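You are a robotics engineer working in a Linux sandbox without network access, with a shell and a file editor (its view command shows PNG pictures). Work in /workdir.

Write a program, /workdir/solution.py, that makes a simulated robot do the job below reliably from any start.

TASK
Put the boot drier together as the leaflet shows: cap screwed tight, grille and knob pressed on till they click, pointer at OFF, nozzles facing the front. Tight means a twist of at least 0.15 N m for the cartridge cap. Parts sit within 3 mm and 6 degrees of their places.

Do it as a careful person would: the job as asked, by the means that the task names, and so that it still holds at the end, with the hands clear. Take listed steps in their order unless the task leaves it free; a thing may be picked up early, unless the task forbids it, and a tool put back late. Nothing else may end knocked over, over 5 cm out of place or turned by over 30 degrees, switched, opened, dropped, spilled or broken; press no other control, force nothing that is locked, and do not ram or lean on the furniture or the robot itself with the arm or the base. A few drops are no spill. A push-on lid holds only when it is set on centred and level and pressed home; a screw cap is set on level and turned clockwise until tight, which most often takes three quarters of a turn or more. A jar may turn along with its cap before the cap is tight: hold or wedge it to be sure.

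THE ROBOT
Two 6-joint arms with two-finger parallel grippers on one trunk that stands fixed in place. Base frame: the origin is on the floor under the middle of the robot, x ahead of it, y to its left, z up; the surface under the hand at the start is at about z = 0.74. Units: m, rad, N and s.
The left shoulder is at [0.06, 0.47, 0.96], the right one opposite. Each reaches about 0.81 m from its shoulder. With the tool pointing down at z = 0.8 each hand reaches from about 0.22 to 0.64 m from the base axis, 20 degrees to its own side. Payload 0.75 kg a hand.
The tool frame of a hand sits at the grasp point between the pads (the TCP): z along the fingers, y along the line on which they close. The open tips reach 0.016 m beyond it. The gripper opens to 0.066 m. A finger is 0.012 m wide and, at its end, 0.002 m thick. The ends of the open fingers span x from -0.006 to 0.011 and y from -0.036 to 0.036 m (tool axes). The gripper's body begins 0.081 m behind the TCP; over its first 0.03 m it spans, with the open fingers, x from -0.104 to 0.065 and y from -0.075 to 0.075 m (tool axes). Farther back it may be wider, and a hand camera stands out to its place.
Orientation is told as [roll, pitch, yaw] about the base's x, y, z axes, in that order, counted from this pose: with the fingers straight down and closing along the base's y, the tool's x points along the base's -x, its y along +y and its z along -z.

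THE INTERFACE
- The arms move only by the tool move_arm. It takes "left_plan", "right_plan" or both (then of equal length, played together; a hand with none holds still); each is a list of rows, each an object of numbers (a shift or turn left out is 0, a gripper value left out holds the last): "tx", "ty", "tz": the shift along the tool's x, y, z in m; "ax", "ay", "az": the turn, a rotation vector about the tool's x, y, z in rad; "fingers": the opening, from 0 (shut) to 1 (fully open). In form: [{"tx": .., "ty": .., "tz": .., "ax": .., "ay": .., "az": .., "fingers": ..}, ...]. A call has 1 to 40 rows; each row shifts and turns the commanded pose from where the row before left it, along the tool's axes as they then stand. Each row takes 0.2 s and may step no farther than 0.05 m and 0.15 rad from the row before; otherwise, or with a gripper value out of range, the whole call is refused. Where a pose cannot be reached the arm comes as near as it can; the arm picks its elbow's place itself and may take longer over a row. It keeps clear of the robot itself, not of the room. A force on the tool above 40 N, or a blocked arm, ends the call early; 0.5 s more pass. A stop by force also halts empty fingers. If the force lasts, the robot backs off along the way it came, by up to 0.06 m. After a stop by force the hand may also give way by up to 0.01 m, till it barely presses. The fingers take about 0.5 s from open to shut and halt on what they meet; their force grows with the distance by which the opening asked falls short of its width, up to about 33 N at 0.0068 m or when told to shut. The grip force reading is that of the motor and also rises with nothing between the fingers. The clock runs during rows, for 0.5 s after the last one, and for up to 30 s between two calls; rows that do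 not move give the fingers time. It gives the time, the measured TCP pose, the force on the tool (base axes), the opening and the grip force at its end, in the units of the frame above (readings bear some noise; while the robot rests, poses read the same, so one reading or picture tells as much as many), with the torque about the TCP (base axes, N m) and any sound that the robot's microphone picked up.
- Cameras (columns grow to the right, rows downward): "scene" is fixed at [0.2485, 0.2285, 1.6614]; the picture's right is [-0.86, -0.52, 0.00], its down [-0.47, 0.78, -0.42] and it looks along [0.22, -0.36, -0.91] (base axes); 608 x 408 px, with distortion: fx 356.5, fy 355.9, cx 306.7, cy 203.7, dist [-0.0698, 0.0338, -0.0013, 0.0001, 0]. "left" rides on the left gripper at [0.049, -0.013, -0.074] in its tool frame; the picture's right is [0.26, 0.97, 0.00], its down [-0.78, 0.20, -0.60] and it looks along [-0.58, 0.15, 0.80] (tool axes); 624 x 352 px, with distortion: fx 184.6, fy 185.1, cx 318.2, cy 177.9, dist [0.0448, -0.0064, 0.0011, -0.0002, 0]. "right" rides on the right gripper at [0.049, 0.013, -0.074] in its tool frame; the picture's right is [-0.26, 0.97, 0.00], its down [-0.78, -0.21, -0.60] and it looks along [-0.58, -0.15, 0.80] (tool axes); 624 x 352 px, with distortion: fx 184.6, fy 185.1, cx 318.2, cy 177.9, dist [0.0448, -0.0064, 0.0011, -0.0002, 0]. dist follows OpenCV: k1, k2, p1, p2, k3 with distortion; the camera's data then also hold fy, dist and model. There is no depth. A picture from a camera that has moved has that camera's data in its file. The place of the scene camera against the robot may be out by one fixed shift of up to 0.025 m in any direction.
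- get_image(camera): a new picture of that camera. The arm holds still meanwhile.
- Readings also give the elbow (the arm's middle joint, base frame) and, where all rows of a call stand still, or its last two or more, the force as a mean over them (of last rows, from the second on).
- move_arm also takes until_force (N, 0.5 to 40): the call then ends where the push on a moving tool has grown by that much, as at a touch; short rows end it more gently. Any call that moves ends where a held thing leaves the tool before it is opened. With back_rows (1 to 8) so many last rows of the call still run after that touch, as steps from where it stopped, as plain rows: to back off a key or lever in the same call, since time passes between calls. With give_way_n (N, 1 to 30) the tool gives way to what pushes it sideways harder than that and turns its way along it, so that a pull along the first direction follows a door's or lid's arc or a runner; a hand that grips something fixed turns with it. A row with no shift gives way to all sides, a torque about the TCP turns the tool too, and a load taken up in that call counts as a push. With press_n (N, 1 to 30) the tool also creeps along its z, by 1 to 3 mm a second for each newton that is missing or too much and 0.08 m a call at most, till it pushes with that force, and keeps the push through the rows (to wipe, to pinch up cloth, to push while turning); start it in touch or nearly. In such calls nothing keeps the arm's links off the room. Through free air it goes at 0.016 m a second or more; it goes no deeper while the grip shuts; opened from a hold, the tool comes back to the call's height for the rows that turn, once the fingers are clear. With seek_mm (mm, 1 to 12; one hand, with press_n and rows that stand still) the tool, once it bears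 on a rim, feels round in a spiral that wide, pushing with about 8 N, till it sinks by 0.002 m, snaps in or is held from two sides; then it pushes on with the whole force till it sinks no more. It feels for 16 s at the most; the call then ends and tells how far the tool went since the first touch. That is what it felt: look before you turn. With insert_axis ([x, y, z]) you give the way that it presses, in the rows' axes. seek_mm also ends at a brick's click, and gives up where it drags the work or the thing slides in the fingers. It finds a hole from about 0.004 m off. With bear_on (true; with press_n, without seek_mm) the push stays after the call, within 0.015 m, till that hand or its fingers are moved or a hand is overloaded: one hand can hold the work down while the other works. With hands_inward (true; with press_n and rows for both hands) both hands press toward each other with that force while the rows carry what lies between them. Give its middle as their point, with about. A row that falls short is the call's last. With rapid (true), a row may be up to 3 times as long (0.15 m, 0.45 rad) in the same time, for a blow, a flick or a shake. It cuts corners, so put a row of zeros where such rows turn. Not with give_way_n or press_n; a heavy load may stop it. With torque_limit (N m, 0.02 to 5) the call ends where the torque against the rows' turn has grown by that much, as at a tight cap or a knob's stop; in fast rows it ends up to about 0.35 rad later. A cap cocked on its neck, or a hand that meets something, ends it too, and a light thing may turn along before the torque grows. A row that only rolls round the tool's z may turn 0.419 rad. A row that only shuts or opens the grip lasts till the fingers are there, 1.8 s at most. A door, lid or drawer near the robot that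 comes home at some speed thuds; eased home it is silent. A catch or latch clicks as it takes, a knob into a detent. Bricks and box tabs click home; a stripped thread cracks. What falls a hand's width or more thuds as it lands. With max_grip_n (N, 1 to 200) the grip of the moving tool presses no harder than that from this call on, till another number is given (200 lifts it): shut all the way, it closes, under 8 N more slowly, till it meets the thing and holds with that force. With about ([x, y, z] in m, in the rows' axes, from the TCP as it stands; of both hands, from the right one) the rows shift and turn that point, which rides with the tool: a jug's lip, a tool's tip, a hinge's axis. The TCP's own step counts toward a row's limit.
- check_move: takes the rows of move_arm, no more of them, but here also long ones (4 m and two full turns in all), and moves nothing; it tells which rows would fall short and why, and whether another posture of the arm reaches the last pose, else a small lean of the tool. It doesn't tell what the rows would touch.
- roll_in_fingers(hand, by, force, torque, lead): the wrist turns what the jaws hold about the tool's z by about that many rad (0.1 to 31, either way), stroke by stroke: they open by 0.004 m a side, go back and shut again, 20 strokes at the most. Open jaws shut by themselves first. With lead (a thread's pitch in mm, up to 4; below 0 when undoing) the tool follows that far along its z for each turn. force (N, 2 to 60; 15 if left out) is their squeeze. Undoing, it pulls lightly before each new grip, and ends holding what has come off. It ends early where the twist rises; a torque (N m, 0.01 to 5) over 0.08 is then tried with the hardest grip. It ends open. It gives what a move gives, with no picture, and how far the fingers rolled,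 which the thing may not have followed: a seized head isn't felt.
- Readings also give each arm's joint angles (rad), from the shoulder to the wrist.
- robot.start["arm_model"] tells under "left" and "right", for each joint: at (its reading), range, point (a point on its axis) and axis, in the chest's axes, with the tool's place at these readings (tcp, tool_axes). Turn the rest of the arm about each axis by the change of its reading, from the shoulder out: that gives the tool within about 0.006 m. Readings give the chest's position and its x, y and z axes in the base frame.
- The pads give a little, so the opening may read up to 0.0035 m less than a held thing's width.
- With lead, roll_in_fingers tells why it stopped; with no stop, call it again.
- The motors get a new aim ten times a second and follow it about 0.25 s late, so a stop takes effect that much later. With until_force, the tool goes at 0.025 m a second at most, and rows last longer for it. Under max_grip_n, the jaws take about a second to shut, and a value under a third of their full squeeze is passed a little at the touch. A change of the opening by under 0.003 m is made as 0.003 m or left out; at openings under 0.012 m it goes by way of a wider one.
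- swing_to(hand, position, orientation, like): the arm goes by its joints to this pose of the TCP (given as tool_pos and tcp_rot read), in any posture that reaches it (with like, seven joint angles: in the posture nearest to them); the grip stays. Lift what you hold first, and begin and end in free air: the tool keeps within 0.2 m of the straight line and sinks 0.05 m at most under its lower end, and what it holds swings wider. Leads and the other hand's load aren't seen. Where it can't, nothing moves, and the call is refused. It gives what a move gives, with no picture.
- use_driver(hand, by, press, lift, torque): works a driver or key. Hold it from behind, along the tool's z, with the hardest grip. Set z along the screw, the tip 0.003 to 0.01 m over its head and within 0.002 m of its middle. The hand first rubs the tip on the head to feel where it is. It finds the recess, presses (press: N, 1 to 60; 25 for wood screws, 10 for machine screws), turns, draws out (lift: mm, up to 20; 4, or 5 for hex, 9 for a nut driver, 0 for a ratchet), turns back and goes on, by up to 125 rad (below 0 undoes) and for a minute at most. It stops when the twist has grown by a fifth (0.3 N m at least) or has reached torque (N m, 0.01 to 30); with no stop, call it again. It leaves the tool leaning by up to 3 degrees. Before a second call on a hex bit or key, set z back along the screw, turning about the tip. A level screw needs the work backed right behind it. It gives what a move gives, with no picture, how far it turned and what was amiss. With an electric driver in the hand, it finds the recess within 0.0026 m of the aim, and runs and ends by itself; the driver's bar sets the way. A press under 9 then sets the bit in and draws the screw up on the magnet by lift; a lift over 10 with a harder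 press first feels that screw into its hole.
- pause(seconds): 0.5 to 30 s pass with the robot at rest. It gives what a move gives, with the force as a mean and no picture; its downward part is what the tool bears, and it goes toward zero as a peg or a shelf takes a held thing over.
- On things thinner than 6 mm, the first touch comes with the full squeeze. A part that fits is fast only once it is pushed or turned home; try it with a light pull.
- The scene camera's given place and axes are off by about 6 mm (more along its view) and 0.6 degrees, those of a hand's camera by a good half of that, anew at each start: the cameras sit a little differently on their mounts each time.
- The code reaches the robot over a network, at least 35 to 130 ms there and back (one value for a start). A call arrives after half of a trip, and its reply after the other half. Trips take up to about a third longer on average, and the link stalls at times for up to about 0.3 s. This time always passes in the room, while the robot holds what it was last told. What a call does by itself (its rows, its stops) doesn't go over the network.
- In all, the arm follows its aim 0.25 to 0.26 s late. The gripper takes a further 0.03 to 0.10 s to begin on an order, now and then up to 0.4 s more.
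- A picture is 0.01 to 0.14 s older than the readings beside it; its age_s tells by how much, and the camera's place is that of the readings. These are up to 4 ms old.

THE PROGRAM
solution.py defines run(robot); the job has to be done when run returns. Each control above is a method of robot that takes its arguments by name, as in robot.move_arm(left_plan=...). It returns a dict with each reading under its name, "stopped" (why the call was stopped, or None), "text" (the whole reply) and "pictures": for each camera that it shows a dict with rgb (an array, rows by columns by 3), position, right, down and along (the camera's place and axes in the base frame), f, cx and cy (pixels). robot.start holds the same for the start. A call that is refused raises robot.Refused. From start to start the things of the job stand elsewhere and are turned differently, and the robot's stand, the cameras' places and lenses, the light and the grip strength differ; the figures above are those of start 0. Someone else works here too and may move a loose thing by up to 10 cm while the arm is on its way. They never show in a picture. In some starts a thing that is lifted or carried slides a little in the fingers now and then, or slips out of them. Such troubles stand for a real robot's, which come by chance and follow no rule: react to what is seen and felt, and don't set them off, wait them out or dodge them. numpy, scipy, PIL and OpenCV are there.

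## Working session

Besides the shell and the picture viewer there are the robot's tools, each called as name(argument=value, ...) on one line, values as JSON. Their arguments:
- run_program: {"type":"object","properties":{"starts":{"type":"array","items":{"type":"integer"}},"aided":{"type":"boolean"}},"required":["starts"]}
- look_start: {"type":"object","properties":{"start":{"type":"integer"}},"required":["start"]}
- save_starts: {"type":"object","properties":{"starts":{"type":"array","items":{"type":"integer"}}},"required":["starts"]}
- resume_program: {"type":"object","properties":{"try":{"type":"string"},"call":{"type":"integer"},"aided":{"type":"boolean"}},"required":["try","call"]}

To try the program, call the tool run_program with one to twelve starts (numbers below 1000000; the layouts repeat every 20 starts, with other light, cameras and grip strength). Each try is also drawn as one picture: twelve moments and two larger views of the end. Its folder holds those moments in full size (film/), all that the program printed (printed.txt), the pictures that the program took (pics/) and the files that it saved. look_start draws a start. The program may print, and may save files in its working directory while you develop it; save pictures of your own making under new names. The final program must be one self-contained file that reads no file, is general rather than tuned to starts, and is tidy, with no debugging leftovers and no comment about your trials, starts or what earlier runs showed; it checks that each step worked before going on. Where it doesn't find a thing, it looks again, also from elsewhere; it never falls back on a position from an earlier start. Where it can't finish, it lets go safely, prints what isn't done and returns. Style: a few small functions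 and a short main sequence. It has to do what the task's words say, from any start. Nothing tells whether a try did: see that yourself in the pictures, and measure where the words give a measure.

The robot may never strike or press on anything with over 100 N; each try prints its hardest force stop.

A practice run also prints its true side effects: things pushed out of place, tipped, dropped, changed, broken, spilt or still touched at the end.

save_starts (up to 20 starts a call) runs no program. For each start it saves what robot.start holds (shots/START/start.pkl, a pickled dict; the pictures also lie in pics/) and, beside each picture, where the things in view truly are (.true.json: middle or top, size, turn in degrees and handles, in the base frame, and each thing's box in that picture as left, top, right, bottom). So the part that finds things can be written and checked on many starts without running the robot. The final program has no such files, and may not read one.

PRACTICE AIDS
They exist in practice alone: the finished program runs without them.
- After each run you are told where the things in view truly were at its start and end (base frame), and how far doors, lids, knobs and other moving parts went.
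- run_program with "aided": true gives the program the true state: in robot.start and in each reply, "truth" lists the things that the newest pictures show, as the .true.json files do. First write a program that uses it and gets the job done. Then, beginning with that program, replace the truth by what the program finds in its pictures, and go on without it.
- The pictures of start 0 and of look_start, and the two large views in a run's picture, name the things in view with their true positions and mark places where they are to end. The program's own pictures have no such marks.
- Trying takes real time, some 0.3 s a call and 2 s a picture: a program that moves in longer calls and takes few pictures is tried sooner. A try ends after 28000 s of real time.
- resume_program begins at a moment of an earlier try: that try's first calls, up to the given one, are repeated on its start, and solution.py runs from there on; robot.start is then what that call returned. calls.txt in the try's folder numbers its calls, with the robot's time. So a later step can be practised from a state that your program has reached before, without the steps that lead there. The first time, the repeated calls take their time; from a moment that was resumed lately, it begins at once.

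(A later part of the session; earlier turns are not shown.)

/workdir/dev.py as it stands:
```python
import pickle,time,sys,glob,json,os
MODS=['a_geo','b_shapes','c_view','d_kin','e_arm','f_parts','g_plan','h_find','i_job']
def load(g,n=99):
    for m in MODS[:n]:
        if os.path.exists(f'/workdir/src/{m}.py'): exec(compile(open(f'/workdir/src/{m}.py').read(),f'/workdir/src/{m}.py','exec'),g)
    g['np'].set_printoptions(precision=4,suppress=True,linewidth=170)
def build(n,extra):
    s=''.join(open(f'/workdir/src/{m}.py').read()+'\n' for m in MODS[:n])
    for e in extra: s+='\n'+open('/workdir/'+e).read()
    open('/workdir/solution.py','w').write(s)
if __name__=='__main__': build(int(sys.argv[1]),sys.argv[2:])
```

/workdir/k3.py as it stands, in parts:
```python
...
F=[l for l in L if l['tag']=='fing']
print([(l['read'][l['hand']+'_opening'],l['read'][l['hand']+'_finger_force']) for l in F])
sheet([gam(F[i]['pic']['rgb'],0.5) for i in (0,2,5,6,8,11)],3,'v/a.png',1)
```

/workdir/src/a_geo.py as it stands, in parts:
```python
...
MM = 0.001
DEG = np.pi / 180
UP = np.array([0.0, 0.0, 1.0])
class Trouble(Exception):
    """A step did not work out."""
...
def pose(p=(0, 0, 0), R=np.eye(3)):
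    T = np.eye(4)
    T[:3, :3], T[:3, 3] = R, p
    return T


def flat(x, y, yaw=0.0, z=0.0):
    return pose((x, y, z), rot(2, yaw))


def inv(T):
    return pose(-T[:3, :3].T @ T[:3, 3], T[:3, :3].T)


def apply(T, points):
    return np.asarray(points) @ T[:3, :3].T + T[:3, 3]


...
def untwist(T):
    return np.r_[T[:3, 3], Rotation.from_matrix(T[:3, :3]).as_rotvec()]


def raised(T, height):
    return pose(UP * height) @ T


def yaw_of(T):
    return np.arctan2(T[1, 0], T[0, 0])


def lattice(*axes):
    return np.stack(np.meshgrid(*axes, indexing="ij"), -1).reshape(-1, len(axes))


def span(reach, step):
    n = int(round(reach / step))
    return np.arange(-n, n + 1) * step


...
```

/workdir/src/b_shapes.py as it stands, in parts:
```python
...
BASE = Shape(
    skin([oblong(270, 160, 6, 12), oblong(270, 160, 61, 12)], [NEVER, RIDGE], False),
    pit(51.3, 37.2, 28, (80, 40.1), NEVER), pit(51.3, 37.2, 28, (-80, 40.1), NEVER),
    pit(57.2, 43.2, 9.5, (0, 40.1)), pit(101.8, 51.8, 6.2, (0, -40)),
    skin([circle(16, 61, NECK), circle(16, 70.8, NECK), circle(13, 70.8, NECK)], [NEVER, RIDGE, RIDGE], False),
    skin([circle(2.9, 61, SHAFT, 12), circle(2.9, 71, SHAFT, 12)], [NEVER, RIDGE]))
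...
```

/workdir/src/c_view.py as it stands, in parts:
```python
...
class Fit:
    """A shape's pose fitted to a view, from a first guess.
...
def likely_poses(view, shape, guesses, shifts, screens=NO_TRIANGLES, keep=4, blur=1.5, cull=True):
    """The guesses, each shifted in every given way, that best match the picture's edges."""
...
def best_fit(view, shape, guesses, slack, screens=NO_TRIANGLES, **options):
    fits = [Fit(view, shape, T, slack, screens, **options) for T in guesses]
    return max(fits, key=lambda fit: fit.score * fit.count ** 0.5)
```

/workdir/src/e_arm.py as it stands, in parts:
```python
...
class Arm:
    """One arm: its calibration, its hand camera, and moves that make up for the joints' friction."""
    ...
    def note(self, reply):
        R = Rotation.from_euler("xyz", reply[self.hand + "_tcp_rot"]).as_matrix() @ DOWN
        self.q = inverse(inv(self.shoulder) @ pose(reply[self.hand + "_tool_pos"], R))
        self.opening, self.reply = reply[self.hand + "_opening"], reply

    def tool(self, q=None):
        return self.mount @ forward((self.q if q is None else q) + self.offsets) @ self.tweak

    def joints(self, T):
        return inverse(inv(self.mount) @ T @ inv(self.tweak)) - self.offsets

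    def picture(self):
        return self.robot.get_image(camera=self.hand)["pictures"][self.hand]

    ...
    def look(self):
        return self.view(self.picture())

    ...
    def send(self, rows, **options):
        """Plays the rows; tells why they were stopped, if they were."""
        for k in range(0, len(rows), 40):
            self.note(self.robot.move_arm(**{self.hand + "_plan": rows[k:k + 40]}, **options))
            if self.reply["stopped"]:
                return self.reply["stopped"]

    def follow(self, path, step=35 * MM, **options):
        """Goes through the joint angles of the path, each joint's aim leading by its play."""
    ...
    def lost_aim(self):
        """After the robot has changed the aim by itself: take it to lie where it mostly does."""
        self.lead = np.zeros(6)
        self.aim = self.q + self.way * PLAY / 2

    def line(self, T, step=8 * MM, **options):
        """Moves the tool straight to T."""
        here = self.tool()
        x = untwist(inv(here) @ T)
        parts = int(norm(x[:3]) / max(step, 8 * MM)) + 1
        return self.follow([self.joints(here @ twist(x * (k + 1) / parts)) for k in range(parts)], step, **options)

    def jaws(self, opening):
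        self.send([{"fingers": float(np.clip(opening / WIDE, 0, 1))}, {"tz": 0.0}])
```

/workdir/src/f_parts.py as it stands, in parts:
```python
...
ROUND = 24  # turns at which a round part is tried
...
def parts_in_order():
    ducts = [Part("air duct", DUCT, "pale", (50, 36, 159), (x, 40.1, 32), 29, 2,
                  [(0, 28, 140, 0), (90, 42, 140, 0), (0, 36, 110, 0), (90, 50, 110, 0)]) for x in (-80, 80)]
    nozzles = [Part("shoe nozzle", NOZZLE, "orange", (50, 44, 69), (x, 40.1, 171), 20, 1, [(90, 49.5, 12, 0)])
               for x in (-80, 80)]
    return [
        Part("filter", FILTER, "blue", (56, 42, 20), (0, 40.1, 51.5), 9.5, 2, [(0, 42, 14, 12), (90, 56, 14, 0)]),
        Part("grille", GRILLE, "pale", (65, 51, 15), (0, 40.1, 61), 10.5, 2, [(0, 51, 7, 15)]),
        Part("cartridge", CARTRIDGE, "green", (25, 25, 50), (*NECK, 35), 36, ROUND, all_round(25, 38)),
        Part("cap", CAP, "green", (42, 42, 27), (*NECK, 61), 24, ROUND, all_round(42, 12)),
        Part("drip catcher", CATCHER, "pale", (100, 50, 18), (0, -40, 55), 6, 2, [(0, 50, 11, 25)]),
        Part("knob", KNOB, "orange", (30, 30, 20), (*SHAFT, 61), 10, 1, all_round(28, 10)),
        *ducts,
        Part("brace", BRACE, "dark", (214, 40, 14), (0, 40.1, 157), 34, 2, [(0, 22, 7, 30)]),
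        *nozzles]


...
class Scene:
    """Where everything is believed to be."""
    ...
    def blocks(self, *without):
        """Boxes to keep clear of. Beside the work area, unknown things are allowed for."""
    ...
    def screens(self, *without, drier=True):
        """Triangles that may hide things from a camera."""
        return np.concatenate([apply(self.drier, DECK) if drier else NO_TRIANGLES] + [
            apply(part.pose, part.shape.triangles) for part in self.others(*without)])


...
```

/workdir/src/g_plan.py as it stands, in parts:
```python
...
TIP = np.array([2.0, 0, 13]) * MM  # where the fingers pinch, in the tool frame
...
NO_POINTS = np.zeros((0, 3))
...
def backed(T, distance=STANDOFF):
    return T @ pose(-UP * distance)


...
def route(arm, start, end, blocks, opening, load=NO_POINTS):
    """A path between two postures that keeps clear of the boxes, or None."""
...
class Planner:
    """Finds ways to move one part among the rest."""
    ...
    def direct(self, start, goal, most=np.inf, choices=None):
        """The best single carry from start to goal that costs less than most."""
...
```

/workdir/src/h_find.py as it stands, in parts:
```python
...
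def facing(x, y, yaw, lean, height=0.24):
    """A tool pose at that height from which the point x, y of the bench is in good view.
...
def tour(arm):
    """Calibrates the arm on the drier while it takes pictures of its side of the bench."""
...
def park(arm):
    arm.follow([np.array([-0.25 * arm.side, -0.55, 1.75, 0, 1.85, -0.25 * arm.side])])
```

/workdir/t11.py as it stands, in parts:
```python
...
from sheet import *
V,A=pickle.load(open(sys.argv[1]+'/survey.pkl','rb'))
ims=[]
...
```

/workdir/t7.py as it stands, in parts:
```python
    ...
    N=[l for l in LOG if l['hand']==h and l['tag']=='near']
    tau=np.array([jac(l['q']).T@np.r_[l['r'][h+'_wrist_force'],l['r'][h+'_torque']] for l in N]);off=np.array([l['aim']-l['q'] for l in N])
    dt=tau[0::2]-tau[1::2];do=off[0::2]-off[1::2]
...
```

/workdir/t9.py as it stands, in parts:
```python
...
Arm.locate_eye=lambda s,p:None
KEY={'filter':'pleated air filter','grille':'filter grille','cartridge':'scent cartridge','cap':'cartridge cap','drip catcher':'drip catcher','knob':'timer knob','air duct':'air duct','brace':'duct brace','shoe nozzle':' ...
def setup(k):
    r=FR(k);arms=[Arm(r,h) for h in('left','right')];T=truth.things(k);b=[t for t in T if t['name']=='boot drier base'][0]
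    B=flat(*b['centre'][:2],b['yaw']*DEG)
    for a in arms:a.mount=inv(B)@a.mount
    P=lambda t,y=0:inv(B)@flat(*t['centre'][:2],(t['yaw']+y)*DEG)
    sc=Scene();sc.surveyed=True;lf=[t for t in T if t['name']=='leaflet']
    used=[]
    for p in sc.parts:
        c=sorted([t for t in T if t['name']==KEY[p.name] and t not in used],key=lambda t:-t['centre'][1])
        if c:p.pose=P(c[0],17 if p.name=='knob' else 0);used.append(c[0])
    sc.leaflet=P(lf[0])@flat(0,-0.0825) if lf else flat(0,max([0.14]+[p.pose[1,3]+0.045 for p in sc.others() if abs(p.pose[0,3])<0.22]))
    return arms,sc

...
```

View /workdir/v/a.png

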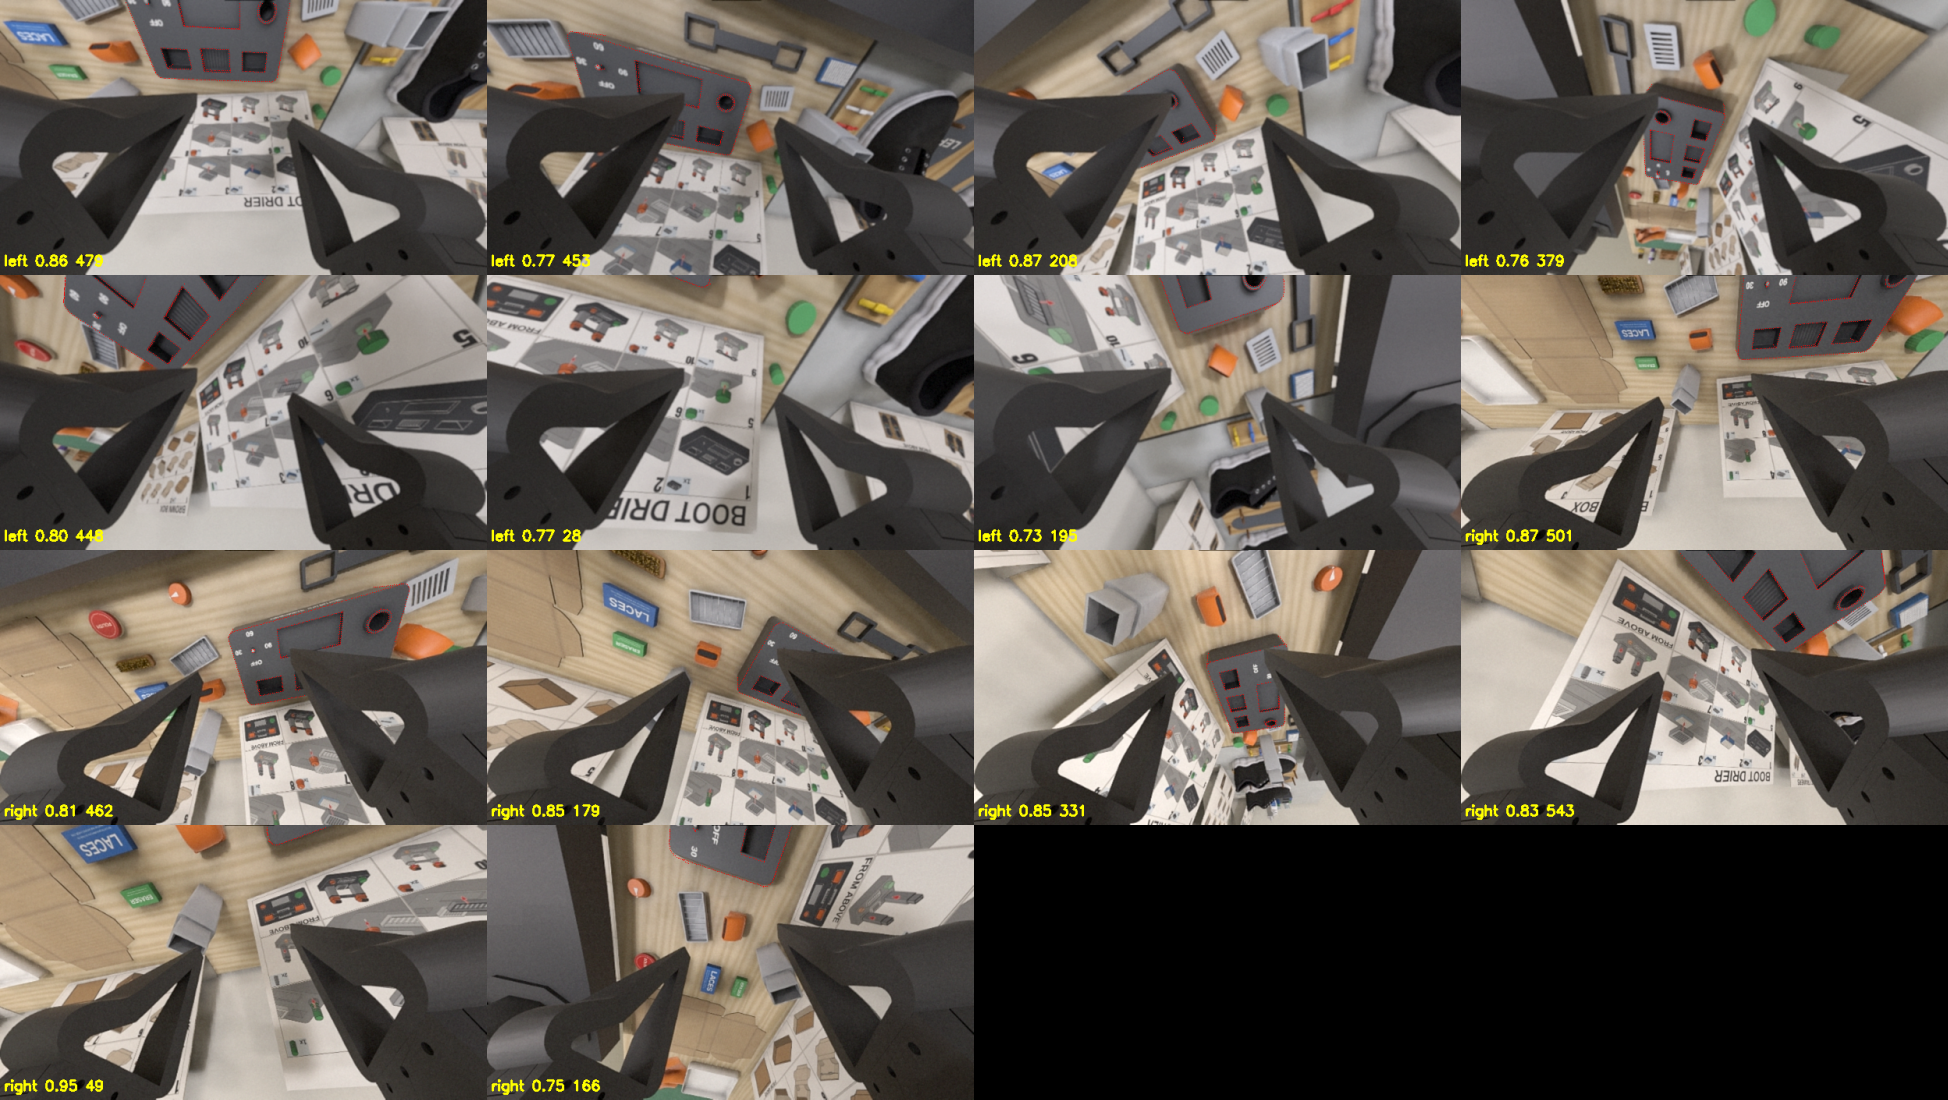

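```bash
cd /workdir && cat > e9.py <<'EOF'
import pickle,time
KEY={'filter':'pleated air filter','grille':'filter grille','cartridge':'scent cartridge','cap':'cartridge cap','drip catcher':'drip catcher','knob':'timer knob','air duct':'air duct','brace':'duct brace','shoe nozzle':'shoe nozzle'}
LOG=[];TR={}
def fm(T):x=untwist(T);return np.r_[x[:3]*1000,x[3:]/DEG].round(1)
class Spy:
    def __init__(s,r):s.r=r;s.start=r.start;s.Refused=r.Refused;s.truth=list((r.start.get('truth') or {}).get('things',[]) if isinstance(r.start.get('truth'),dict) else r.start.get('truth') or []);s.n=0;s.last=[]
    def __getattr__(s,n):
        def f(**kw):
            r=getattr(s.r,n)(**kw);s.n+=1
            if n=='get_image':
                t=r.get('truth') or [];s.last=t.get('things',[]) if isinstance(t,dict) else t;s.truth+=s.last
            else:
                extra=[l for l in r['text'].split('\n') if not l.startswith(('t:','left','right','chest'))]
                if extra:print('      [%d %s]'%(s.n,n),' / '.join(extra)[:400])
            return r
        return f
def tr(robot,B,part):
    return [(np.round((apply(inv(B),t['centre'])-[0,0,0.74])*1000,0).tolist(),t['yaw']-round(yaw_of(B)/DEG),t.get('tilt')) for t in robot.last if t['name']==KEY[part.name]]
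def travel(arm,scene,T,part=None,held=None):
    load=NO_POINTS if held is None else apply(held,part.corners)
    path=route(arm,arm.q,arm.joints(T) if T.ndim==2 else T,scene.blocks(part),arm.opening,load)
    if not path:raise Trouble('no route')
    arm.follow(path)
def rest(arm,scene):travel(arm,scene,np.array([-0.25*arm.side,-0.55,1.75,0,1.85,-0.25*arm.side]))
def sight(arm,scene,part,reach,tag):
    v=arm.look();sc=scene.screens(part);yaws=[0] if part.turns==ROUND else span(180*DEG,10*DEG) if part.name=='knob' and reach>5*MM else span(reach*12,3*DEG)
    g=likely_poses(v,part.shape,[part.pose@flat(0,0,y) for y in yaws],lattice(span(reach,MM),span(reach,MM),[0]),sc,blur=1.2,keep=6)
    f=best_fit(v,part.shape,g,[0.01,0.01,0.0015,0.01,0.01,0.2 if part.turns!=ROUND else 1e-3],sc)
    LOG.append(dict(tag=tag,name=part.name,pic=v.picture,cam=v.camera,fingers=v.fingers,T=f.pose,tool=arm.tool(),sc=sc));print('   sight %.2f %d'%(f.score,f.count),fm(inv(part.pose)@f.pose));part.pose=f.pose
def err(arm,T,held=np.eye(4)):
    A,Bq=arm.tool()@held,T@held;return np.r_[(A[:3,3]-Bq[:3,3])*1000,untwist(A@inv(Bq))[3:]/DEG].round(1)
def pick(arm,scene,part,grip):
    arm.jaws(grip.open);travel(arm,scene,backed(part.pose@grip.pose));sight(arm,scene,part,12*MM,'far')
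    T=part.pose@grip.pose;arm.line(backed(T,28*MM));print('   near',err(arm,backed(T,28*MM)));sight(arm,scene,part,3*MM,'near')
    T=part.pose@grip.pose;arm.line(T);print('   at',err(arm,T));arm.jaws(0);print('   shut %.1f of %.1f'%(arm.opening*1000,grip.width*1000),arm.reply[arm.hand+'_finger_force'])
    held=inv(arm.tool())@part.pose;arm.line(raised(arm.tool(),20*MM));return held
def inhand(arm,v,part,held,grip,tag):
    pivot=inv(held)@pose(TIP);f=Fit(v,part.shape,arm.tool()@held,[0.003,0.0015,0.003,0.03,0.1,0.03],pivot=pivot,reaches=(6,4,3,2,2))
    new=inv(arm.tool())@f.pose;print('   held %.2f %d'%(f.score,f.count),fm(inv(held)@new));LOG.append(dict(tag=tag,name=part.name,pic=v.picture,cam=v.camera,fingers=v.fingers,T=f.pose,tool=arm.tool()));return new
def put(arm,scene,part,grip,goal,held):
    entry=raised(goal,part.depth);travel(arm,scene,raised(entry,25*MM)@inv(held),part,held);print('   hover',err(arm,raised(entry,25*MM)@inv(held),held))
    for h in(10*MM,1.5*MM):
        v=arm.look();held=inhand(arm,v,part,held,grip,'held')
        sc=np.concatenate([scene.screens(part,drier=False),apply(arm.tool()@held,part.shape.triangles)])
        f=Fit(v,BASE,scene.drier,[0.002]*3+[0.01]*3,sc,pivot=entry);LOG[-1].update(B=f.pose,sc=sc);E=f.pose@entry;print('   base %.2f %d'%(f.score,f.count),fm(inv(entry)@E))
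        T=raised(E,h)@inv(held);arm.line(T,5*MM);print('   h',h,err(arm,T,held))
    for k in range(4):
        T=raised(E,-5*MM)@inv(held);arm.line(T,3*MM);e=err(arm,E@inv(held),held);print('   dip',e,arm.reply[arm.hand+'_wrist_force'])
        if e[2]<-2.8:break
        if k==1:
            arm.send([{'tz':0.}]*3,press_n=8,seek_mm=4,insert_axis=(arm.tool()[:3,:3].T@-UP).tolist());arm.lost_aim();e=err(arm,E@inv(held),held);print('   seek',e)
            if e[2]<-2.8:break
        arm.lead[:]=0;arm.lost_aim();arm.line(raised(E,12*MM)@inv(held));T=raised(E,1.5*MM)@inv(held);arm.line(T,5*MM);print('   h',err(arm,T,held))
    arm.line(raised(E,-part.depth-1*MM)@inv(held),4*MM);print('   down',err(arm,E@inv(held),held),arm.reply[arm.hand+'_wrist_force'])
    down=(arm.tool()[:3,:3].T@-UP).tolist()
    if part.name in('grille','knob'):
        arm.send([{'tz':0.}]*8,press_n=25,insert_axis=down);arm.lost_aim();print('   press',err(arm,E@inv(held),held),arm.reply[arm.hand+'_wrist_force'])
    if part.name=='cap':
        for _ in range(3):
            arm.note(arm.robot.roll_in_fingers(hand=arm.hand,by=9.0,force=25,torque=0.3,lead=3));arm.lost_aim();print('   roll',err(arm,E@inv(held),held))
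            if 'twist' in arm.reply['text'] or arm.reply['stopped']:break
    part.pose=goal;arm.jaws(grip.width+10*MM);arm.line(backed(arm.tool()));part.fitted=True
    v=arm.look();sc=scene.screens(part,drier=False);f=Fit(v,part.shape,goal,[0.003]*2+[0.006]+[0.05]*3,scene.screens(part),reaches=(6,4,3,2));print('   after %.2f %d'%(f.score,f.count),fm(inv(goal)@f.pose))
    LOG.append(dict(tag='after',name=part.name,pic=v.picture,cam=v.camera,fingers=v.fingers,T=f.pose,tool=arm.tool(),B=np.eye(4),sc=sc))
def run(robot):
    np.set_printoptions(precision=1,suppress=True,linewidth=170)
    robot=Spy(robot);arms=[Arm(robot,h) for h in('left','right')];V=[];scene=Scene()
    for a in arms:park(a)
    for a in arms:vs=tour(a);park(a);V+=[(a.hand,v.picture,v.camera,v.fingers) for v in vs]
    pickle.dump((V,robot.truth),open('survey.pkl','wb'))
    T=list({(t['name'],tuple(t['centre'])):t for t in robot.truth if 'centre' in t}.values());b=[t for t in T if t['name']=='boot drier base'][0];B=flat(*b['centre'][:2],b['yaw']*DEG);used=[]
    P=lambda t:inv(B)@flat(*t['centre'][:2],t['yaw']*DEG)
    for p in scene.parts:
        c=sorted([t for t in T if t['name']==KEY[p.name] and t not in used],key=lambda t:-t['centre'][1])[0];used.append(c);p.pose=P(c)@flat(0,0.0033*(p.name=='shoe nozzle'));p.found=p.pose[:3,3]
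    lf=[t for t in T if t['name']=='leaflet'];scene.leaflet=P(lf[0])@flat(0,-0.0825);scene.surveyed=True
    try:
        for p in scene.parts:
            if p.name=='knob':
                a=arms[1];rest(arms[0],scene);travel(a,scene,facing(*p.pose[:2,3],0,0,0.14));sight(a,scene,p,12*MM,'knob')
            pl=Planner(arms,scene,p)
            if p.name=='cap':pl.grips=[g for g in pl.grips if g.lean==0]
            c=pl.direct(p.pose,p.place)
            if not c.arm:print('no plan',p.name);continue
            print(p.name,'call',robot.n,c.arm.hand,'lean',round(c.grip.lean/DEG),'angle',c.grip.angle,'aside',c.grip.aside,'h',c.grip.height)
            for a in arms:
                if a is not c.arm and a.q[1]>-0.45:rest(a,scene)
            held=pick(c.arm,scene,p,c.grip);put(c.arm,scene,p,c.grip,c.goal,held);print('   TRUE',tr(robot,B,p))
        for a in arms:rest(a,scene)
    finally:pickle.dump(LOG,open('log.pkl','wb'))
EOF
python3 dev.py 8 e9.py
```

```text
(no output)
```

run_program(starts=[32], aided=true)

```text
start 32: the program ran to its end; ended at 549 s after 257 calls; force stops 2, the hardest at 40 N; side effects: none; picture: runs/011_start32/film.png
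truly, at the start (base frame, m): boot drier base middle [0.365, 0.065, 0.775], turned -90.0 degrees; pleated air filter middle [0.213, 0.252, 0.75], turned -95.0 degrees; scent cartridge middle [0.226, 0.184, 0.765], turned 123.0 degrees; drip catcher middle [0.319, -0.168, 0.749], turned -99.0 degrees; air duct middle [0.488, 0.191, 0.819], turned 68.0 degrees; shoe nozzle middle [0.485, 0.285, 0.774], turned -122.0 degrees; air duct middle [0.501, -0.229, 0.819], turned -115.0 degrees; shoe nozzle middle [0.435, -0.133, 0.774], turned -61.0 degrees; duct brace middle [0.218, 0.03, 0.747], turned -88.0 degrees; filter grille middle [0.324, 0.322, 0.747], turned -168.0 degrees; cartridge cap middle [0.375, 0.248, 0.753], turned -76.0 degrees; timer knob middle [0.226, -0.154, 0.75], turned -156.0 degrees; suede brush middle [0.318, -0.315, 0.749], turned -90.0 degrees; spare laces middle [0.395, -0.315, 0.748], turned -90.0 degrees; red polish tin middle [0.235, -0.315, 0.748], turned -90.0 degrees; leaflet middle [0.64, 0.019, 0.88], turned -90.0 degrees
truly, at the end (base frame, m): boot drier base middle [0.365, 0.065, 0.775], turned -90.0 degrees; pleated air filter middle [0.213, 0.252, 0.75], turned -95.0 degrees; drip catcher middle [0.324, 0.065, 0.802], turned 90.0 degrees; air duct middle [0.405, 0.145, 0.853], turned -89.0 degrees; shoe nozzle middle [0.402, 0.145, 0.944], turned -89.0 degrees; air duct middle [0.405, -0.015, 0.854], turned -90.0 degrees; shoe nozzle middle [0.471, -0.128, 0.774], turned -63.0 degrees; duct brace middle [0.218, 0.03, 0.747], turned -88.0 degrees; filter grille middle [0.416, 0.33, 0.747], turned -169.0 degrees; cartridge cap middle [0.324, 0.161, 0.814], turned -90.0 degrees; timer knob middle [0.321, -0.033, 0.811],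 turned -92.0 degrees; tongue of the washed left trainer middle [0.362, 0.552, 0.828], turned to -0.0 degrees (shut 0.0, open 50.0); green lace strap middle [0.245, 0.437, 0.757], turned -90.0 degrees; white lace strap middle [0.285, 0.437, 0.757], turned -90.0 degrees; red lace strap middle [0.325, 0.437, 0.757], turned -90.0 degrees; blue lace strap middle [0.365, 0.437, 0.757], turned -90.0 degrees
truly, parts that move: tongue of the washed left trainer turns from 0 (shut) to 50 (open) degrees: -0 at the start, -0 to -0 on the way, -0 at the end; brown box left front ear turns from 90 (shut) to 0 (open) degrees: -0 at the start, -0 to -0 on the way, -0 at the end; brown box left side turns from 90 (shut) to 0 (open) degrees: 0 at the start, 0 to 0 on the way, 0 at the end; brown box left back ear turns from 90 (shut) to 0 (open) degrees: 0 at the start, 0 to 0 on the way, 0 at the end; brown box left lid wing turns from 90 (shut) to 0 (open) degrees: 0 at the start, 0 to 0 on the way, 0 at the end; brown box wall top turns from 90 (shut) to 0 (open) degrees: -0 at the start, -0 to -0 on the way, -0 at the end
  [231 move_arm] stops so far: 1, the hardest at 40 N
   h 0.0015 [-0.5 -0.  -1.2 -0.2  0.2 -0.4]
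      [232 move_arm] stops so far: 1, the hardest at 40 N
   dip [ 0.2  0.2 -4.4  0.   0.3  0.2] [0.9, 0.2, 3.5]
      [233 move_arm] stops so far: 1, the hardest at 40 N
   down [  2.8   0.8 -17.2   0.2  -0.5  -0.4] [7.0, -7.7, 13.7]
      [234 move_arm] stops so far: 1, the hardest at 40 N
      [235 move_arm] stops so far: 1, the hardest at 40 N
   after 0.73 200 [ 0.2  2.8 -4.   1.7 -1.3  0.2]
   TRUE [([-80.0, 37.0, 204.0], 1.0, 0), ([198.0, 70.0, 34.0], 29.0, 0)]
shoe nozzle call 236 right lean 15 angle 90 aside 0.0 h 0.012
      [237 move_arm] stops so far: 1, the hardest at 40 N
      [238 move_arm] stops so far: 1, the hardest at 40 N
      [239 move_arm] stops so far: 1, the hardest at 40 N
   sight 0.71 202 [ 1.5  1.4  0.6  0.2  0.2 -0.5]
      [241 move_arm] stops so far: 1, the hardest at 40 N
   near [-15.1   7.8  32.4   3.3   3.1   1.6]
   sight 0.24 278 [-1.1  5.4 -0.4 -0.  -0.  -0.9]
      [243 move_arm] stops so far: 2, the hardest at 40 N / stopped in row 5 (right hand): the force on the tool passed its limit at 40 N (the readings are from after the stop); the commanded pose is now the measured one
   at [-9.4  1.9 60.7  3.9  3.6  2.1]
      [244 move_arm] stops so far: 2, the hardest at 40 N
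   shut 0.0 of 49.5 25.7
      [245 move_arm] stops so far: 2, the hardest at 40 N
      [246 move_arm] stops so far: 2, the hardest at 40 N
   hover [-2.4 -6.4  1.5 -0.3 -0.1  1.4]
   held 0.30 299 [ 1.   2.5 -0.6  2.1 -0.1 -1. ]
   base 0.99 33 [ 0.6  0.2  0.2  0.  -0.1  0. ]
      [248 move_arm] stops so far: 2, the hardest at 40 N
   h 0.01 [-3.8 -2.2 -1.6  0.1  0.2 -0.1]
   held 0.30 303 [ 0.1 -0.4  0.3 -0.3  0.   0. ]
   base 0.96 26 [ 0.3 -0.   0.1 -0.  -0.1  0. ]
      [250 move_arm] stops so far: 2, the hardest at 40 N
   h 0.0015 [ 1.5  1.3 -4.4 -0.1 -0.5 -0. ]
      [251 move_arm] stops so far: 2, the hardest at 40 N
   dip [-1.1 -1.3 -4.6 -0.3  0.1  0.1] [12.4, 19.9, 6.4]
      [252 move_arm] stops so far: 2, the hardest at 40 N
   down [ -1.1  -1.7 -20.2  -0.1   0.2   0.3] [11.5, 19.3, 4.9]
      [253 move_arm] stops so far: 2, the hardest at 40 N
      [254 move_arm] stops so far: 2, the hardest at 40 N
   after 0.49 178 [ 1.3  0.5  0.8 -1.1  0.9  0.1]
   TRUE [([-80.0, 37.0, 204.0], 1.0, 0), ([193.0, 106.0, 34.0], 27.0, 0)]
      [256 move_arm] stops so far: 2, the hardest at 40 N
      [257 move_arm] stops so far: 2, the hardest at 40 N
```

```bash
cd /workdir && cat runs/011_start32/printed.txt | head -120
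```

```text
filter call 32 left lean 0 angle 0 aside 0.0 h 0.014
   sight 0.60 207 [-0.2  0.1 -1.4 -0.2  0.1 -0.4]
   near [ 5.4  2.2 47.5  0.6  0.5  0.8]
   sight 0.61 210 [-0.2 -0.8 -1.5  0.   0.1  0.1]
   at [ 5.6  3.  76.6  0.6  0.4  0.7]
   shut 0.0 of 42.0 23.7
   hover [-2.8  0.  -5.6 -0.6  0.3  0.3]
   held 0.31 211 [-0.9 -4.3  1.7 -2.   4.7  0. ]
   base 0.76 413 [-0.8  0.2 -0.6 -0.4  0.1 -0.1]
   h 0.01 [ -2.7  -2.2 -11.2  -1.1   0.8   0.6]
   held 0.53 203 [ 0.1  1.  -7.   0.6  1.5  0.1]
   base 0.75 428 [-1.2  0.2  0.3 -0.2 -0.1  0.3]
   h 0.0015 [ 0.1  0.2  0.8 -0.1  0.  -0.1]
   dip [ 0.2  0.1 -3.3  0.1 -0.3  0.1] [3.6, -2.9, 3.4]
   down [ 0.8  0.5 -8.8  0.3 -0.1 -0.2] [-4.9, 6.8, 1.0]
   after 0.66 136 [-1.7 -0.6 -2.2  0.7  5.9  0.1]
   TRUE [([-187.0, -152.0, 10.0], -5.0, 0)]
grille call 50 left lean 0 angle 180 aside 0.0 h 0.007
   sight 0.96 389 [-0.7 -1.   1.6  0.   0.5  0.5]
   near [-0.6 -1.  -1.  -0.4  0.1  0.4]
   sight 0.10 505 [-0.1  0.5 -0.2 -0.  -0.1 -2.9]
   at [ 1.9 -0.3  0.   0.1 -0.4 -0.5]
   shut 0.0 of 51.0 24.3
   hover [-4.3  2.9 -4.1  0.7  1.1  1. ]
   held 0.35 288 [-1.6 -0.3  2.9 -0.2  8.2 -1. ]
   base 0.58 358 [ 0.5 -0.8  0.7  0.2  0.6  0.6]
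   h 0.01 [-4.1  3.2 -3.8  0.8  0.8  0.8]
   held 0.20 286 [-0.3  0.7  0.3 -0.1  2.  -1. ]
   base 0.55 385 [ 0.8 -0.8  0.7  0.1  0.6  0.6]
   h 0.0015 [-0.1  0.4 -0.  -0.1  0.3  0.2]
   dip [ 0.1 -1.1 -8.  -0.1  0.  -0.2] [3.4, -3.7, 2.7]
   down [ -0.2  -1.  -10.3  -0.3   0.2   0. ] [-3.0, 3.8, 3.0]
   press [  1.1   1.2 -21.    0.2  -0.2   0.2] [-10.4, 8.8, 29.2]
      [67 move_arm] stops so far: 1, the hardest at 40 N / stopped in row 1 (left hand): the force on the tool passed its limit at 40 N (the readings are from after the stop); the commanded pose is now the measured one
      [68 move_arm] stops so far: 1, the hardest at 40 N
   after 0.36 399 [ 0.8 -0.2  6.2  0.2 -0.1  0. ]
   TRUE [([-265.0, 51.0, 7.0], -79.0, 0)]
cartridge call 69 left lean -8 angle 180 aside 0.0 h 0.038
      [70 move_arm] stops so far: 1, the hardest at 40 N
      [71 move_arm] stops so far: 1, the hardest at 40 N
   sight 0.89 59 [ 0.1 -0.7  0.3  0.   0.1 -0. ]
      [73 move_arm] stops so far: 1, the hardest at 40 N
   near [ 0.6 -0.6  1.8  0.2 -0.2  0.3]
   sight 0.87 79 [-0.1 -0.   0.9 -0.1  0.5 -0. ]
      [75 move_arm] stops so far: 1, the hardest at 40 N
   at [ 0.3 -0.1  3.7 -0.1  0.3  0.3]
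      [76 move_arm] stops so far: 1, the hardest at 40 N
   shut 23.4 of 25.0 33.0
      [77 move_arm] stops so far: 1, the hardest at 40 N
      [78 move_arm] stops so far: 1, the hardest at 40 N
   hover [ 2.3 -2.   1.  -0.  -0.3 -0.4]
   held 0.82 90 [ 0.6  0.3 -0.3 -0.  -0.9  0. ]
   base 0.91 384 [ 0.3  0.2  0.5 -0.  -0.   0. ]
      [80 move_arm] stops so far: 1, the hardest at 40 N
   h 0.01 [ 0.5 -1.8 -1.5  0.  -0.2 -0.2]
   held 0.82 89 [ 0.1 -0.1  0.2 -0.2 -0.1 -0.1]
   base 0.87 395 [ 0.4  0.1  0.6 -0.  -0.  -0. ]
      [82 move_arm] stops so far: 1, the hardest at 40 N
   h 0.0015 [ 0.3 -0.6  0.2 -0.4  0.2  0. ]
      [83 move_arm] stops so far: 1, the hardest at 40 N
   dip [-0.1 -0.5 -4.7 -0.2 -0.2  0.1] [0.9, -1.3, 4.5]
      [84 move_arm] stops so far: 1, the hardest at 40 N
   down [ -0.8  -0.2 -36.7   0.3   0.3   0.1] [1.2, -1.5, 4.4]
      [85 move_arm] stops so far: 1, the hardest at 40 N
      [86 move_arm] stops so far: 1, the hardest at 40 N
   after 0.87 42 [ 0.6  0.3 -2.2 -0.6  0.1 -0.1]
   TRUE [([-97.0, -40.0, 55.0], 135.0, 0)]
cap call 87 left lean 0 angle 0 aside 0.0 h 0.012
      [88 move_arm] stops so far: 1, the hardest at 40 N
      [89 move_arm] stops so far: 1, the hardest at 40 N
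   sight 0.83 96 [-1.3  0.   1.9 -0.1 -0.  -0. ]
      [91 move_arm] stops so far: 1, the hardest at 40 N
   near [ 0.3 -0.2 -1.5  0.2 -0.2  0.2]
   sight 0.80 127 [-0.1  0.1  0.2  0.1 -0.1  0. ]
      [93 move_arm] stops so far: 1, the hardest at 40 N
   at [ 0.1  0.5  0.9 -0.   0.1  0. ]
      [94 move_arm] stops so far: 1, the hardest at 40 N
   shut 40.3 of 42.0 32.9
      [95 move_arm] stops so far: 1, the hardest at 40 N
      [96 move_arm] stops so far: 1, the hardest at 40 N
   hover [-2.3  4.4  3.   1.   0.6  0.2]
   held 0.67 151 [-0.   0.7 -0.1  1.  -0.4  0.3]
   base 0.88 458 [-0.2  0.4  0.6  0.1  0.   0.1]
      [98 move_arm] stops so far: 1, the hardest at 40 N
   h 0.01 [-0.9  0.6 -2.4  0.2  0.   0.4]
   held 0.66 151 [-0.  -0.   0.1  0.2 -0.   0. ]
   base 0.88 473 [-0.3  0.3  0.5  0.1  0.1  0.1]
      [100 move_arm] stops so far: 1, the hardest at 40 N
   h 0.0015 [-1.2 -0.8 -0.9 -0.5 -0.1 -0.2]
      [101 move_arm] stops so far: 1, the hardest at 40 N
   dip [-0.7  1.4 -4.9  0.3  0.3  0.1] [2.5, -1.1, 3.8]
      [102 move_arm] stops so far: 1, the hardest at 40 N
   down [  0.1  -0.3 -17.1   0.1  -0.3   0.1] [0.5, 0.6, 21.7]
      [103 roll_in_fingers] stops so far: 1, the hardest at 40 N / fingers rolled: 7.365 / strokes: 6
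   roll [  -0.2    1.7  -30.3   -2.    -1.1 -107.7]
      [104 roll_in_fingers] stops so far: 1, the hardest at 40 N / fingers rolled: 4.887 / strokes: 4 / stopped: the twist at the wrist rose to the torque asked for
   roll [ -0.9   0.8 -31.7  -1.   -0.1 -75.1]
      [105 move_arm] stops so far: 1, the hardest at 40 N
      [106 move_arm] stops so far: 1, the hardest at 40 N
   after 0.88 98 [-0.3 -0.9  0.2  1.3  0.6  0.3]
   TRUE [([-96.0, -41.0, 74.0], 0.0, 0)]
drip catcher call 107 right lean -8 angle 180 aside 0.0 h 0.011
      [108 move_arm] stops so far: 1, the hardest at 40 N
      [109 move_arm] stops so far: 1, the hardest at 40 N
      [110 move_arm] stops so far: 1, the hardest at 40 N
   sight 0.83 473 [ 0.5  0.7  1.  -0.9  0.1 -0.4]
      [112 move_arm] stops so far: 1, the hardest at 40 N
   near [-0.9 -0.2  1.4 -0.2 -0.   0.2]
   sight 0.76 561 [-0.3  0.4  0.2  0.3  0.1  0. ]
      [114 move_arm] stops so far: 1, the hardest at 40 N
   at [-0.2  0.1  1.3 -0.2  0.1 -0. ]
      [115 move_arm] stops so far: 1, the hardest at 40 N
   shut 48.8 of 50.0 32.7
      [116 move_arm] stops so far: 1, the hardest at 40 N
      [117 move_arm] stops so far: 1, the hardest at 40 N
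   hover [ 0.2  4.   0.5  0.3 -0.3 -0.2]
   held 0.60 683 [-0.1  0.7  2.   0.8 -2.1 -0. ]
   base 0.95 125 [-0.6 -1.7  0.5 -0.   0.1  0.2]
      [119 move_arm] stops so far: 1, the hardest at 40 N
   h 0.01 [-0.4  3.4  1.1  0.6 -0.2 -0.3]
```

```bash
cd /workdir && sed -i "s/('t:','left','right','chest')/('t:','left','right','chest','stops so far')/" e9.py && sed -n '120,400p' runs/011_start32/printed.txt | grep -v 'hardest at 40 N$' | head -70; sed -n '34,42p;54,60p' runs/011_start32/calls.txt | cut -c1-260
```

```text
   h 0.01 [-0.4  3.4  1.1  0.6 -0.2 -0.3]
   held 0.63 687 [-0.   0.  -0.   0.1  0.   0. ]
   base 0.95 194 [-0.6 -2.   0.8 -0.   0.2  0.2]
   h 0.0015 [ 0.1  0.2  0.1 -0.  -0.1  0.1]
   dip [-0.1 -0.6 -4.4 -0.2  0.   0.1] [0.8, -1.6, 5.9]
   down [-0.9 -0.4 -4.7 -0.1  0.4  0. ] [1.4, 1.9, 7.3]
   after 0.87 403 [ 0.1 -1.8  0.8 -1.3 -1.   0.1]
   TRUE [([-0.0, -41.0, 62.0], 180.0, 0)]
   sight 0.58 76 [-1.5  0.6  0.6 -0.  -0.  -8.6]
knob call 129 right lean -8 angle 210 aside 0.0 h 0.01
   sight 0.58 91 [ 0.9  0.2  1.8  0.  -0.   6.6]
   near [-0.1  0.1 -0.   0.3 -0.2  0. ]
   sight 0.72 118 [ 0.1 -0.7  1.3  0.2  0.2  0.6]
   at [-0.4  1.2  7.2 -0.1  0.1 -0.3]
   shut 28.4 of 28.0 33.2
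   hover [-1.6  1.7 -4.1 -0.4  0.1  0.1]
   held 0.70 130 [ 2.6  0.9  3.3  2.3 -5.3 -0.5]
   base 0.95 372 [ 1.1  1.6  0.5 -0.2 -0.1  0.1]
   h 0.01 [ 2.2  0.8 -4.9 -0.1 -0.6 -0.4]
   held 0.70 132 [ 0.1  0.   0.3  0.  -0.1 -0.5]
   base 0.90 413 [ 1.   1.6  0.3 -0.1 -0.1  0.2]
   h 0.0015 [ 3.   0.1 -0.4 -0.  -0.5 -0.1]
   dip [ 2.4  0.2 -1.8  0.  -0.4  0.1] [-5.4, -10.7, 4.1]
   h [ 0.9 -0.6  2.3 -0.1 -0.2  0.3]
   dip [-2.1 -1.6  2.4  0.2  0.5  0.2] [-4.3, -7.0, 6.9]
      [147 move_arm] the right tool went since the first touch: [0.0013, -0.0039, -0.0047] / stops so far: 1, the hardest at 40 N / stopped in row 3 (right hand): it sank and bears again, or is held from two sides; the commanded pose is now the measured one
   seek [ 0.6 -0.3 -2.7  0.7  1.9 -0.1]
   h [-0.3  1.5  3.9  0.5  0.3 -0.3]
   dip [-0.7  1.2  5.1  0.3  0.3  0.3] [-6.5, -13.7, 15.2]
   h [ 0.4 -0.8 -3.8 -0.2 -0.4  0.3]
   dip [ 0.3 -0.5 -3.2 -0.   0.   0.1] [3.0, 6.7, 12.7]
   down [ 0.4 -0.2 -3.7  0.   0.2 -0.2] [0.6, 1.9, 17.5]
   press [ 1.1 -0.2 -5.   0.2  0.3 -0.3] [-5.0, -7.3, 27.2]
   after 0.77 107 [ 4.5  0.2 10.5 -2.8 -1.3  1.8]
   TRUE [([98.0, -44.0, 71.0], -2.0, 0)]
air duct call 158 left lean 0 angle 0 aside 0.0 h 0.14
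   sight 0.84 217 [ 2.  -0.4  0.7 -0.3  0.1  0.6]
   near [ 1.3 -1.3 -0.  -0.2 -0.2 -0.4]
   sight 0.82 287 [-0.1  0.9  0.5  0.1  0.1  0. ]
   at [-0.9  0.5 -0.5 -0.3  0.   0.2]
   shut 27.2 of 28.0 32.8
   hover [-0.9  4.6  5.   1.1 -0.1  0.2]
   held 0.78 342 [-0.1 -1.3  0.3 -0.5  0.  -0.1]
   base 0.75 185 [ 0.6 -0.9 -0.1 -0.2  0.1  0.2]
   h 0.01 [-1.6  1.1  1.2  0.5  0.2 -0.1]
   held 0.74 341 [ 0.   0.3  0.   0.1 -0.   0.1]
   base 0.76 200 [ 0.7 -0.7  0.1  0.   0.2  0.1]
   h 0.0015 [-0.2  0.5  0.8  0.1  0.1 -0.2]
   dip [-0.7 -0.8 -6.5 -0.1  0.1 -0.1] [-0.3, 0.6, 2.2]
   down [ -0.1   0.7 -25.6   0.    0.    0.1] [4.6, -4.2, 15.7]
   after 0.82 262 [-0.7 -1.2  3.  -0.3  0.5  0.2]
   TRUE [([-79.0, 40.0, 114.0], 0.0, 0), ([294.0, 136.0, 79.0], -25.0, 0)]
air duct call 177 right lean 8 angle 180 aside 0.0 h 0.11
   sight 0.69 407 [-0.8 -0.1  1.7 -0.1 -0.1 -0.5]
   near [-1.1  1.9  2.8  0.1 -0.   0.4]
   sight 0.80 376 [ 0.2 -0.2  0.6 -0.  -0.1  0.1]
   at [-2.  -0.1 -3.4 -0.1  0.2 -0.1]
   shut 35.1 of 36.0 33.3
   hover [ 7.   2.9  8.2  1.  -0.3 -1. ]
   held 0.44 584 [-0.1 -0.9  0.6 -0.1 -0.  -0. ]
   base 0.85 147 [ 0.7  0.2  0.9  0.2 -0.3  0.4]
   h 0.01 [ 6.3  3.5 -6.7  0.  -1.4  0.2]
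   held 0.42 585 [ 0.  -0.2  0.1 -0.1  0.  -0. ]
   base 0.90 149 [ 0.4  0.5  1.   0.1 -0.1  0.4]
   h 0.0015 [-0.9  1.6 -2.5  0.2 -0.2  0. ]
   dip [-0.9  0.7 -1.4  0.1  0.5 -0. ] [5.2, 7.9, -2.1]
   h [-0.6 -1.2  2.5 -0.2  0.2  0.2]
   dip [ 0.7 -0.1 -4.1 -0.  -0.  -0.2] [0.9, 3.7, 3.3]
   down [ -0.6   1.  -25.5   0.1   0.1  -0.1] [6.3, 6.4, 15.6]
   after 0.58 320 [ 2.7  0.2  0.2 -0.2 -1.5  0.4]
34 64.3 s move_arm
35 64.4 s get_image
36 65.6 s move_arm
37 65.7 s get_image
38 66.7 s move_arm
39 68.0 s move_arm
40 69.5 s move_arm
41 73.4 s move_arm
42 73.4 s get_image
54 92.3 s move_arm
55 92.4 s get_image
56 94.6 s move_arm
57 96.0 s move_arm
58 97.7 s move_arm
59 102.5 s move_arm
60 102.6 s get_image
```

View /workdir/runs/011_start32/film.png

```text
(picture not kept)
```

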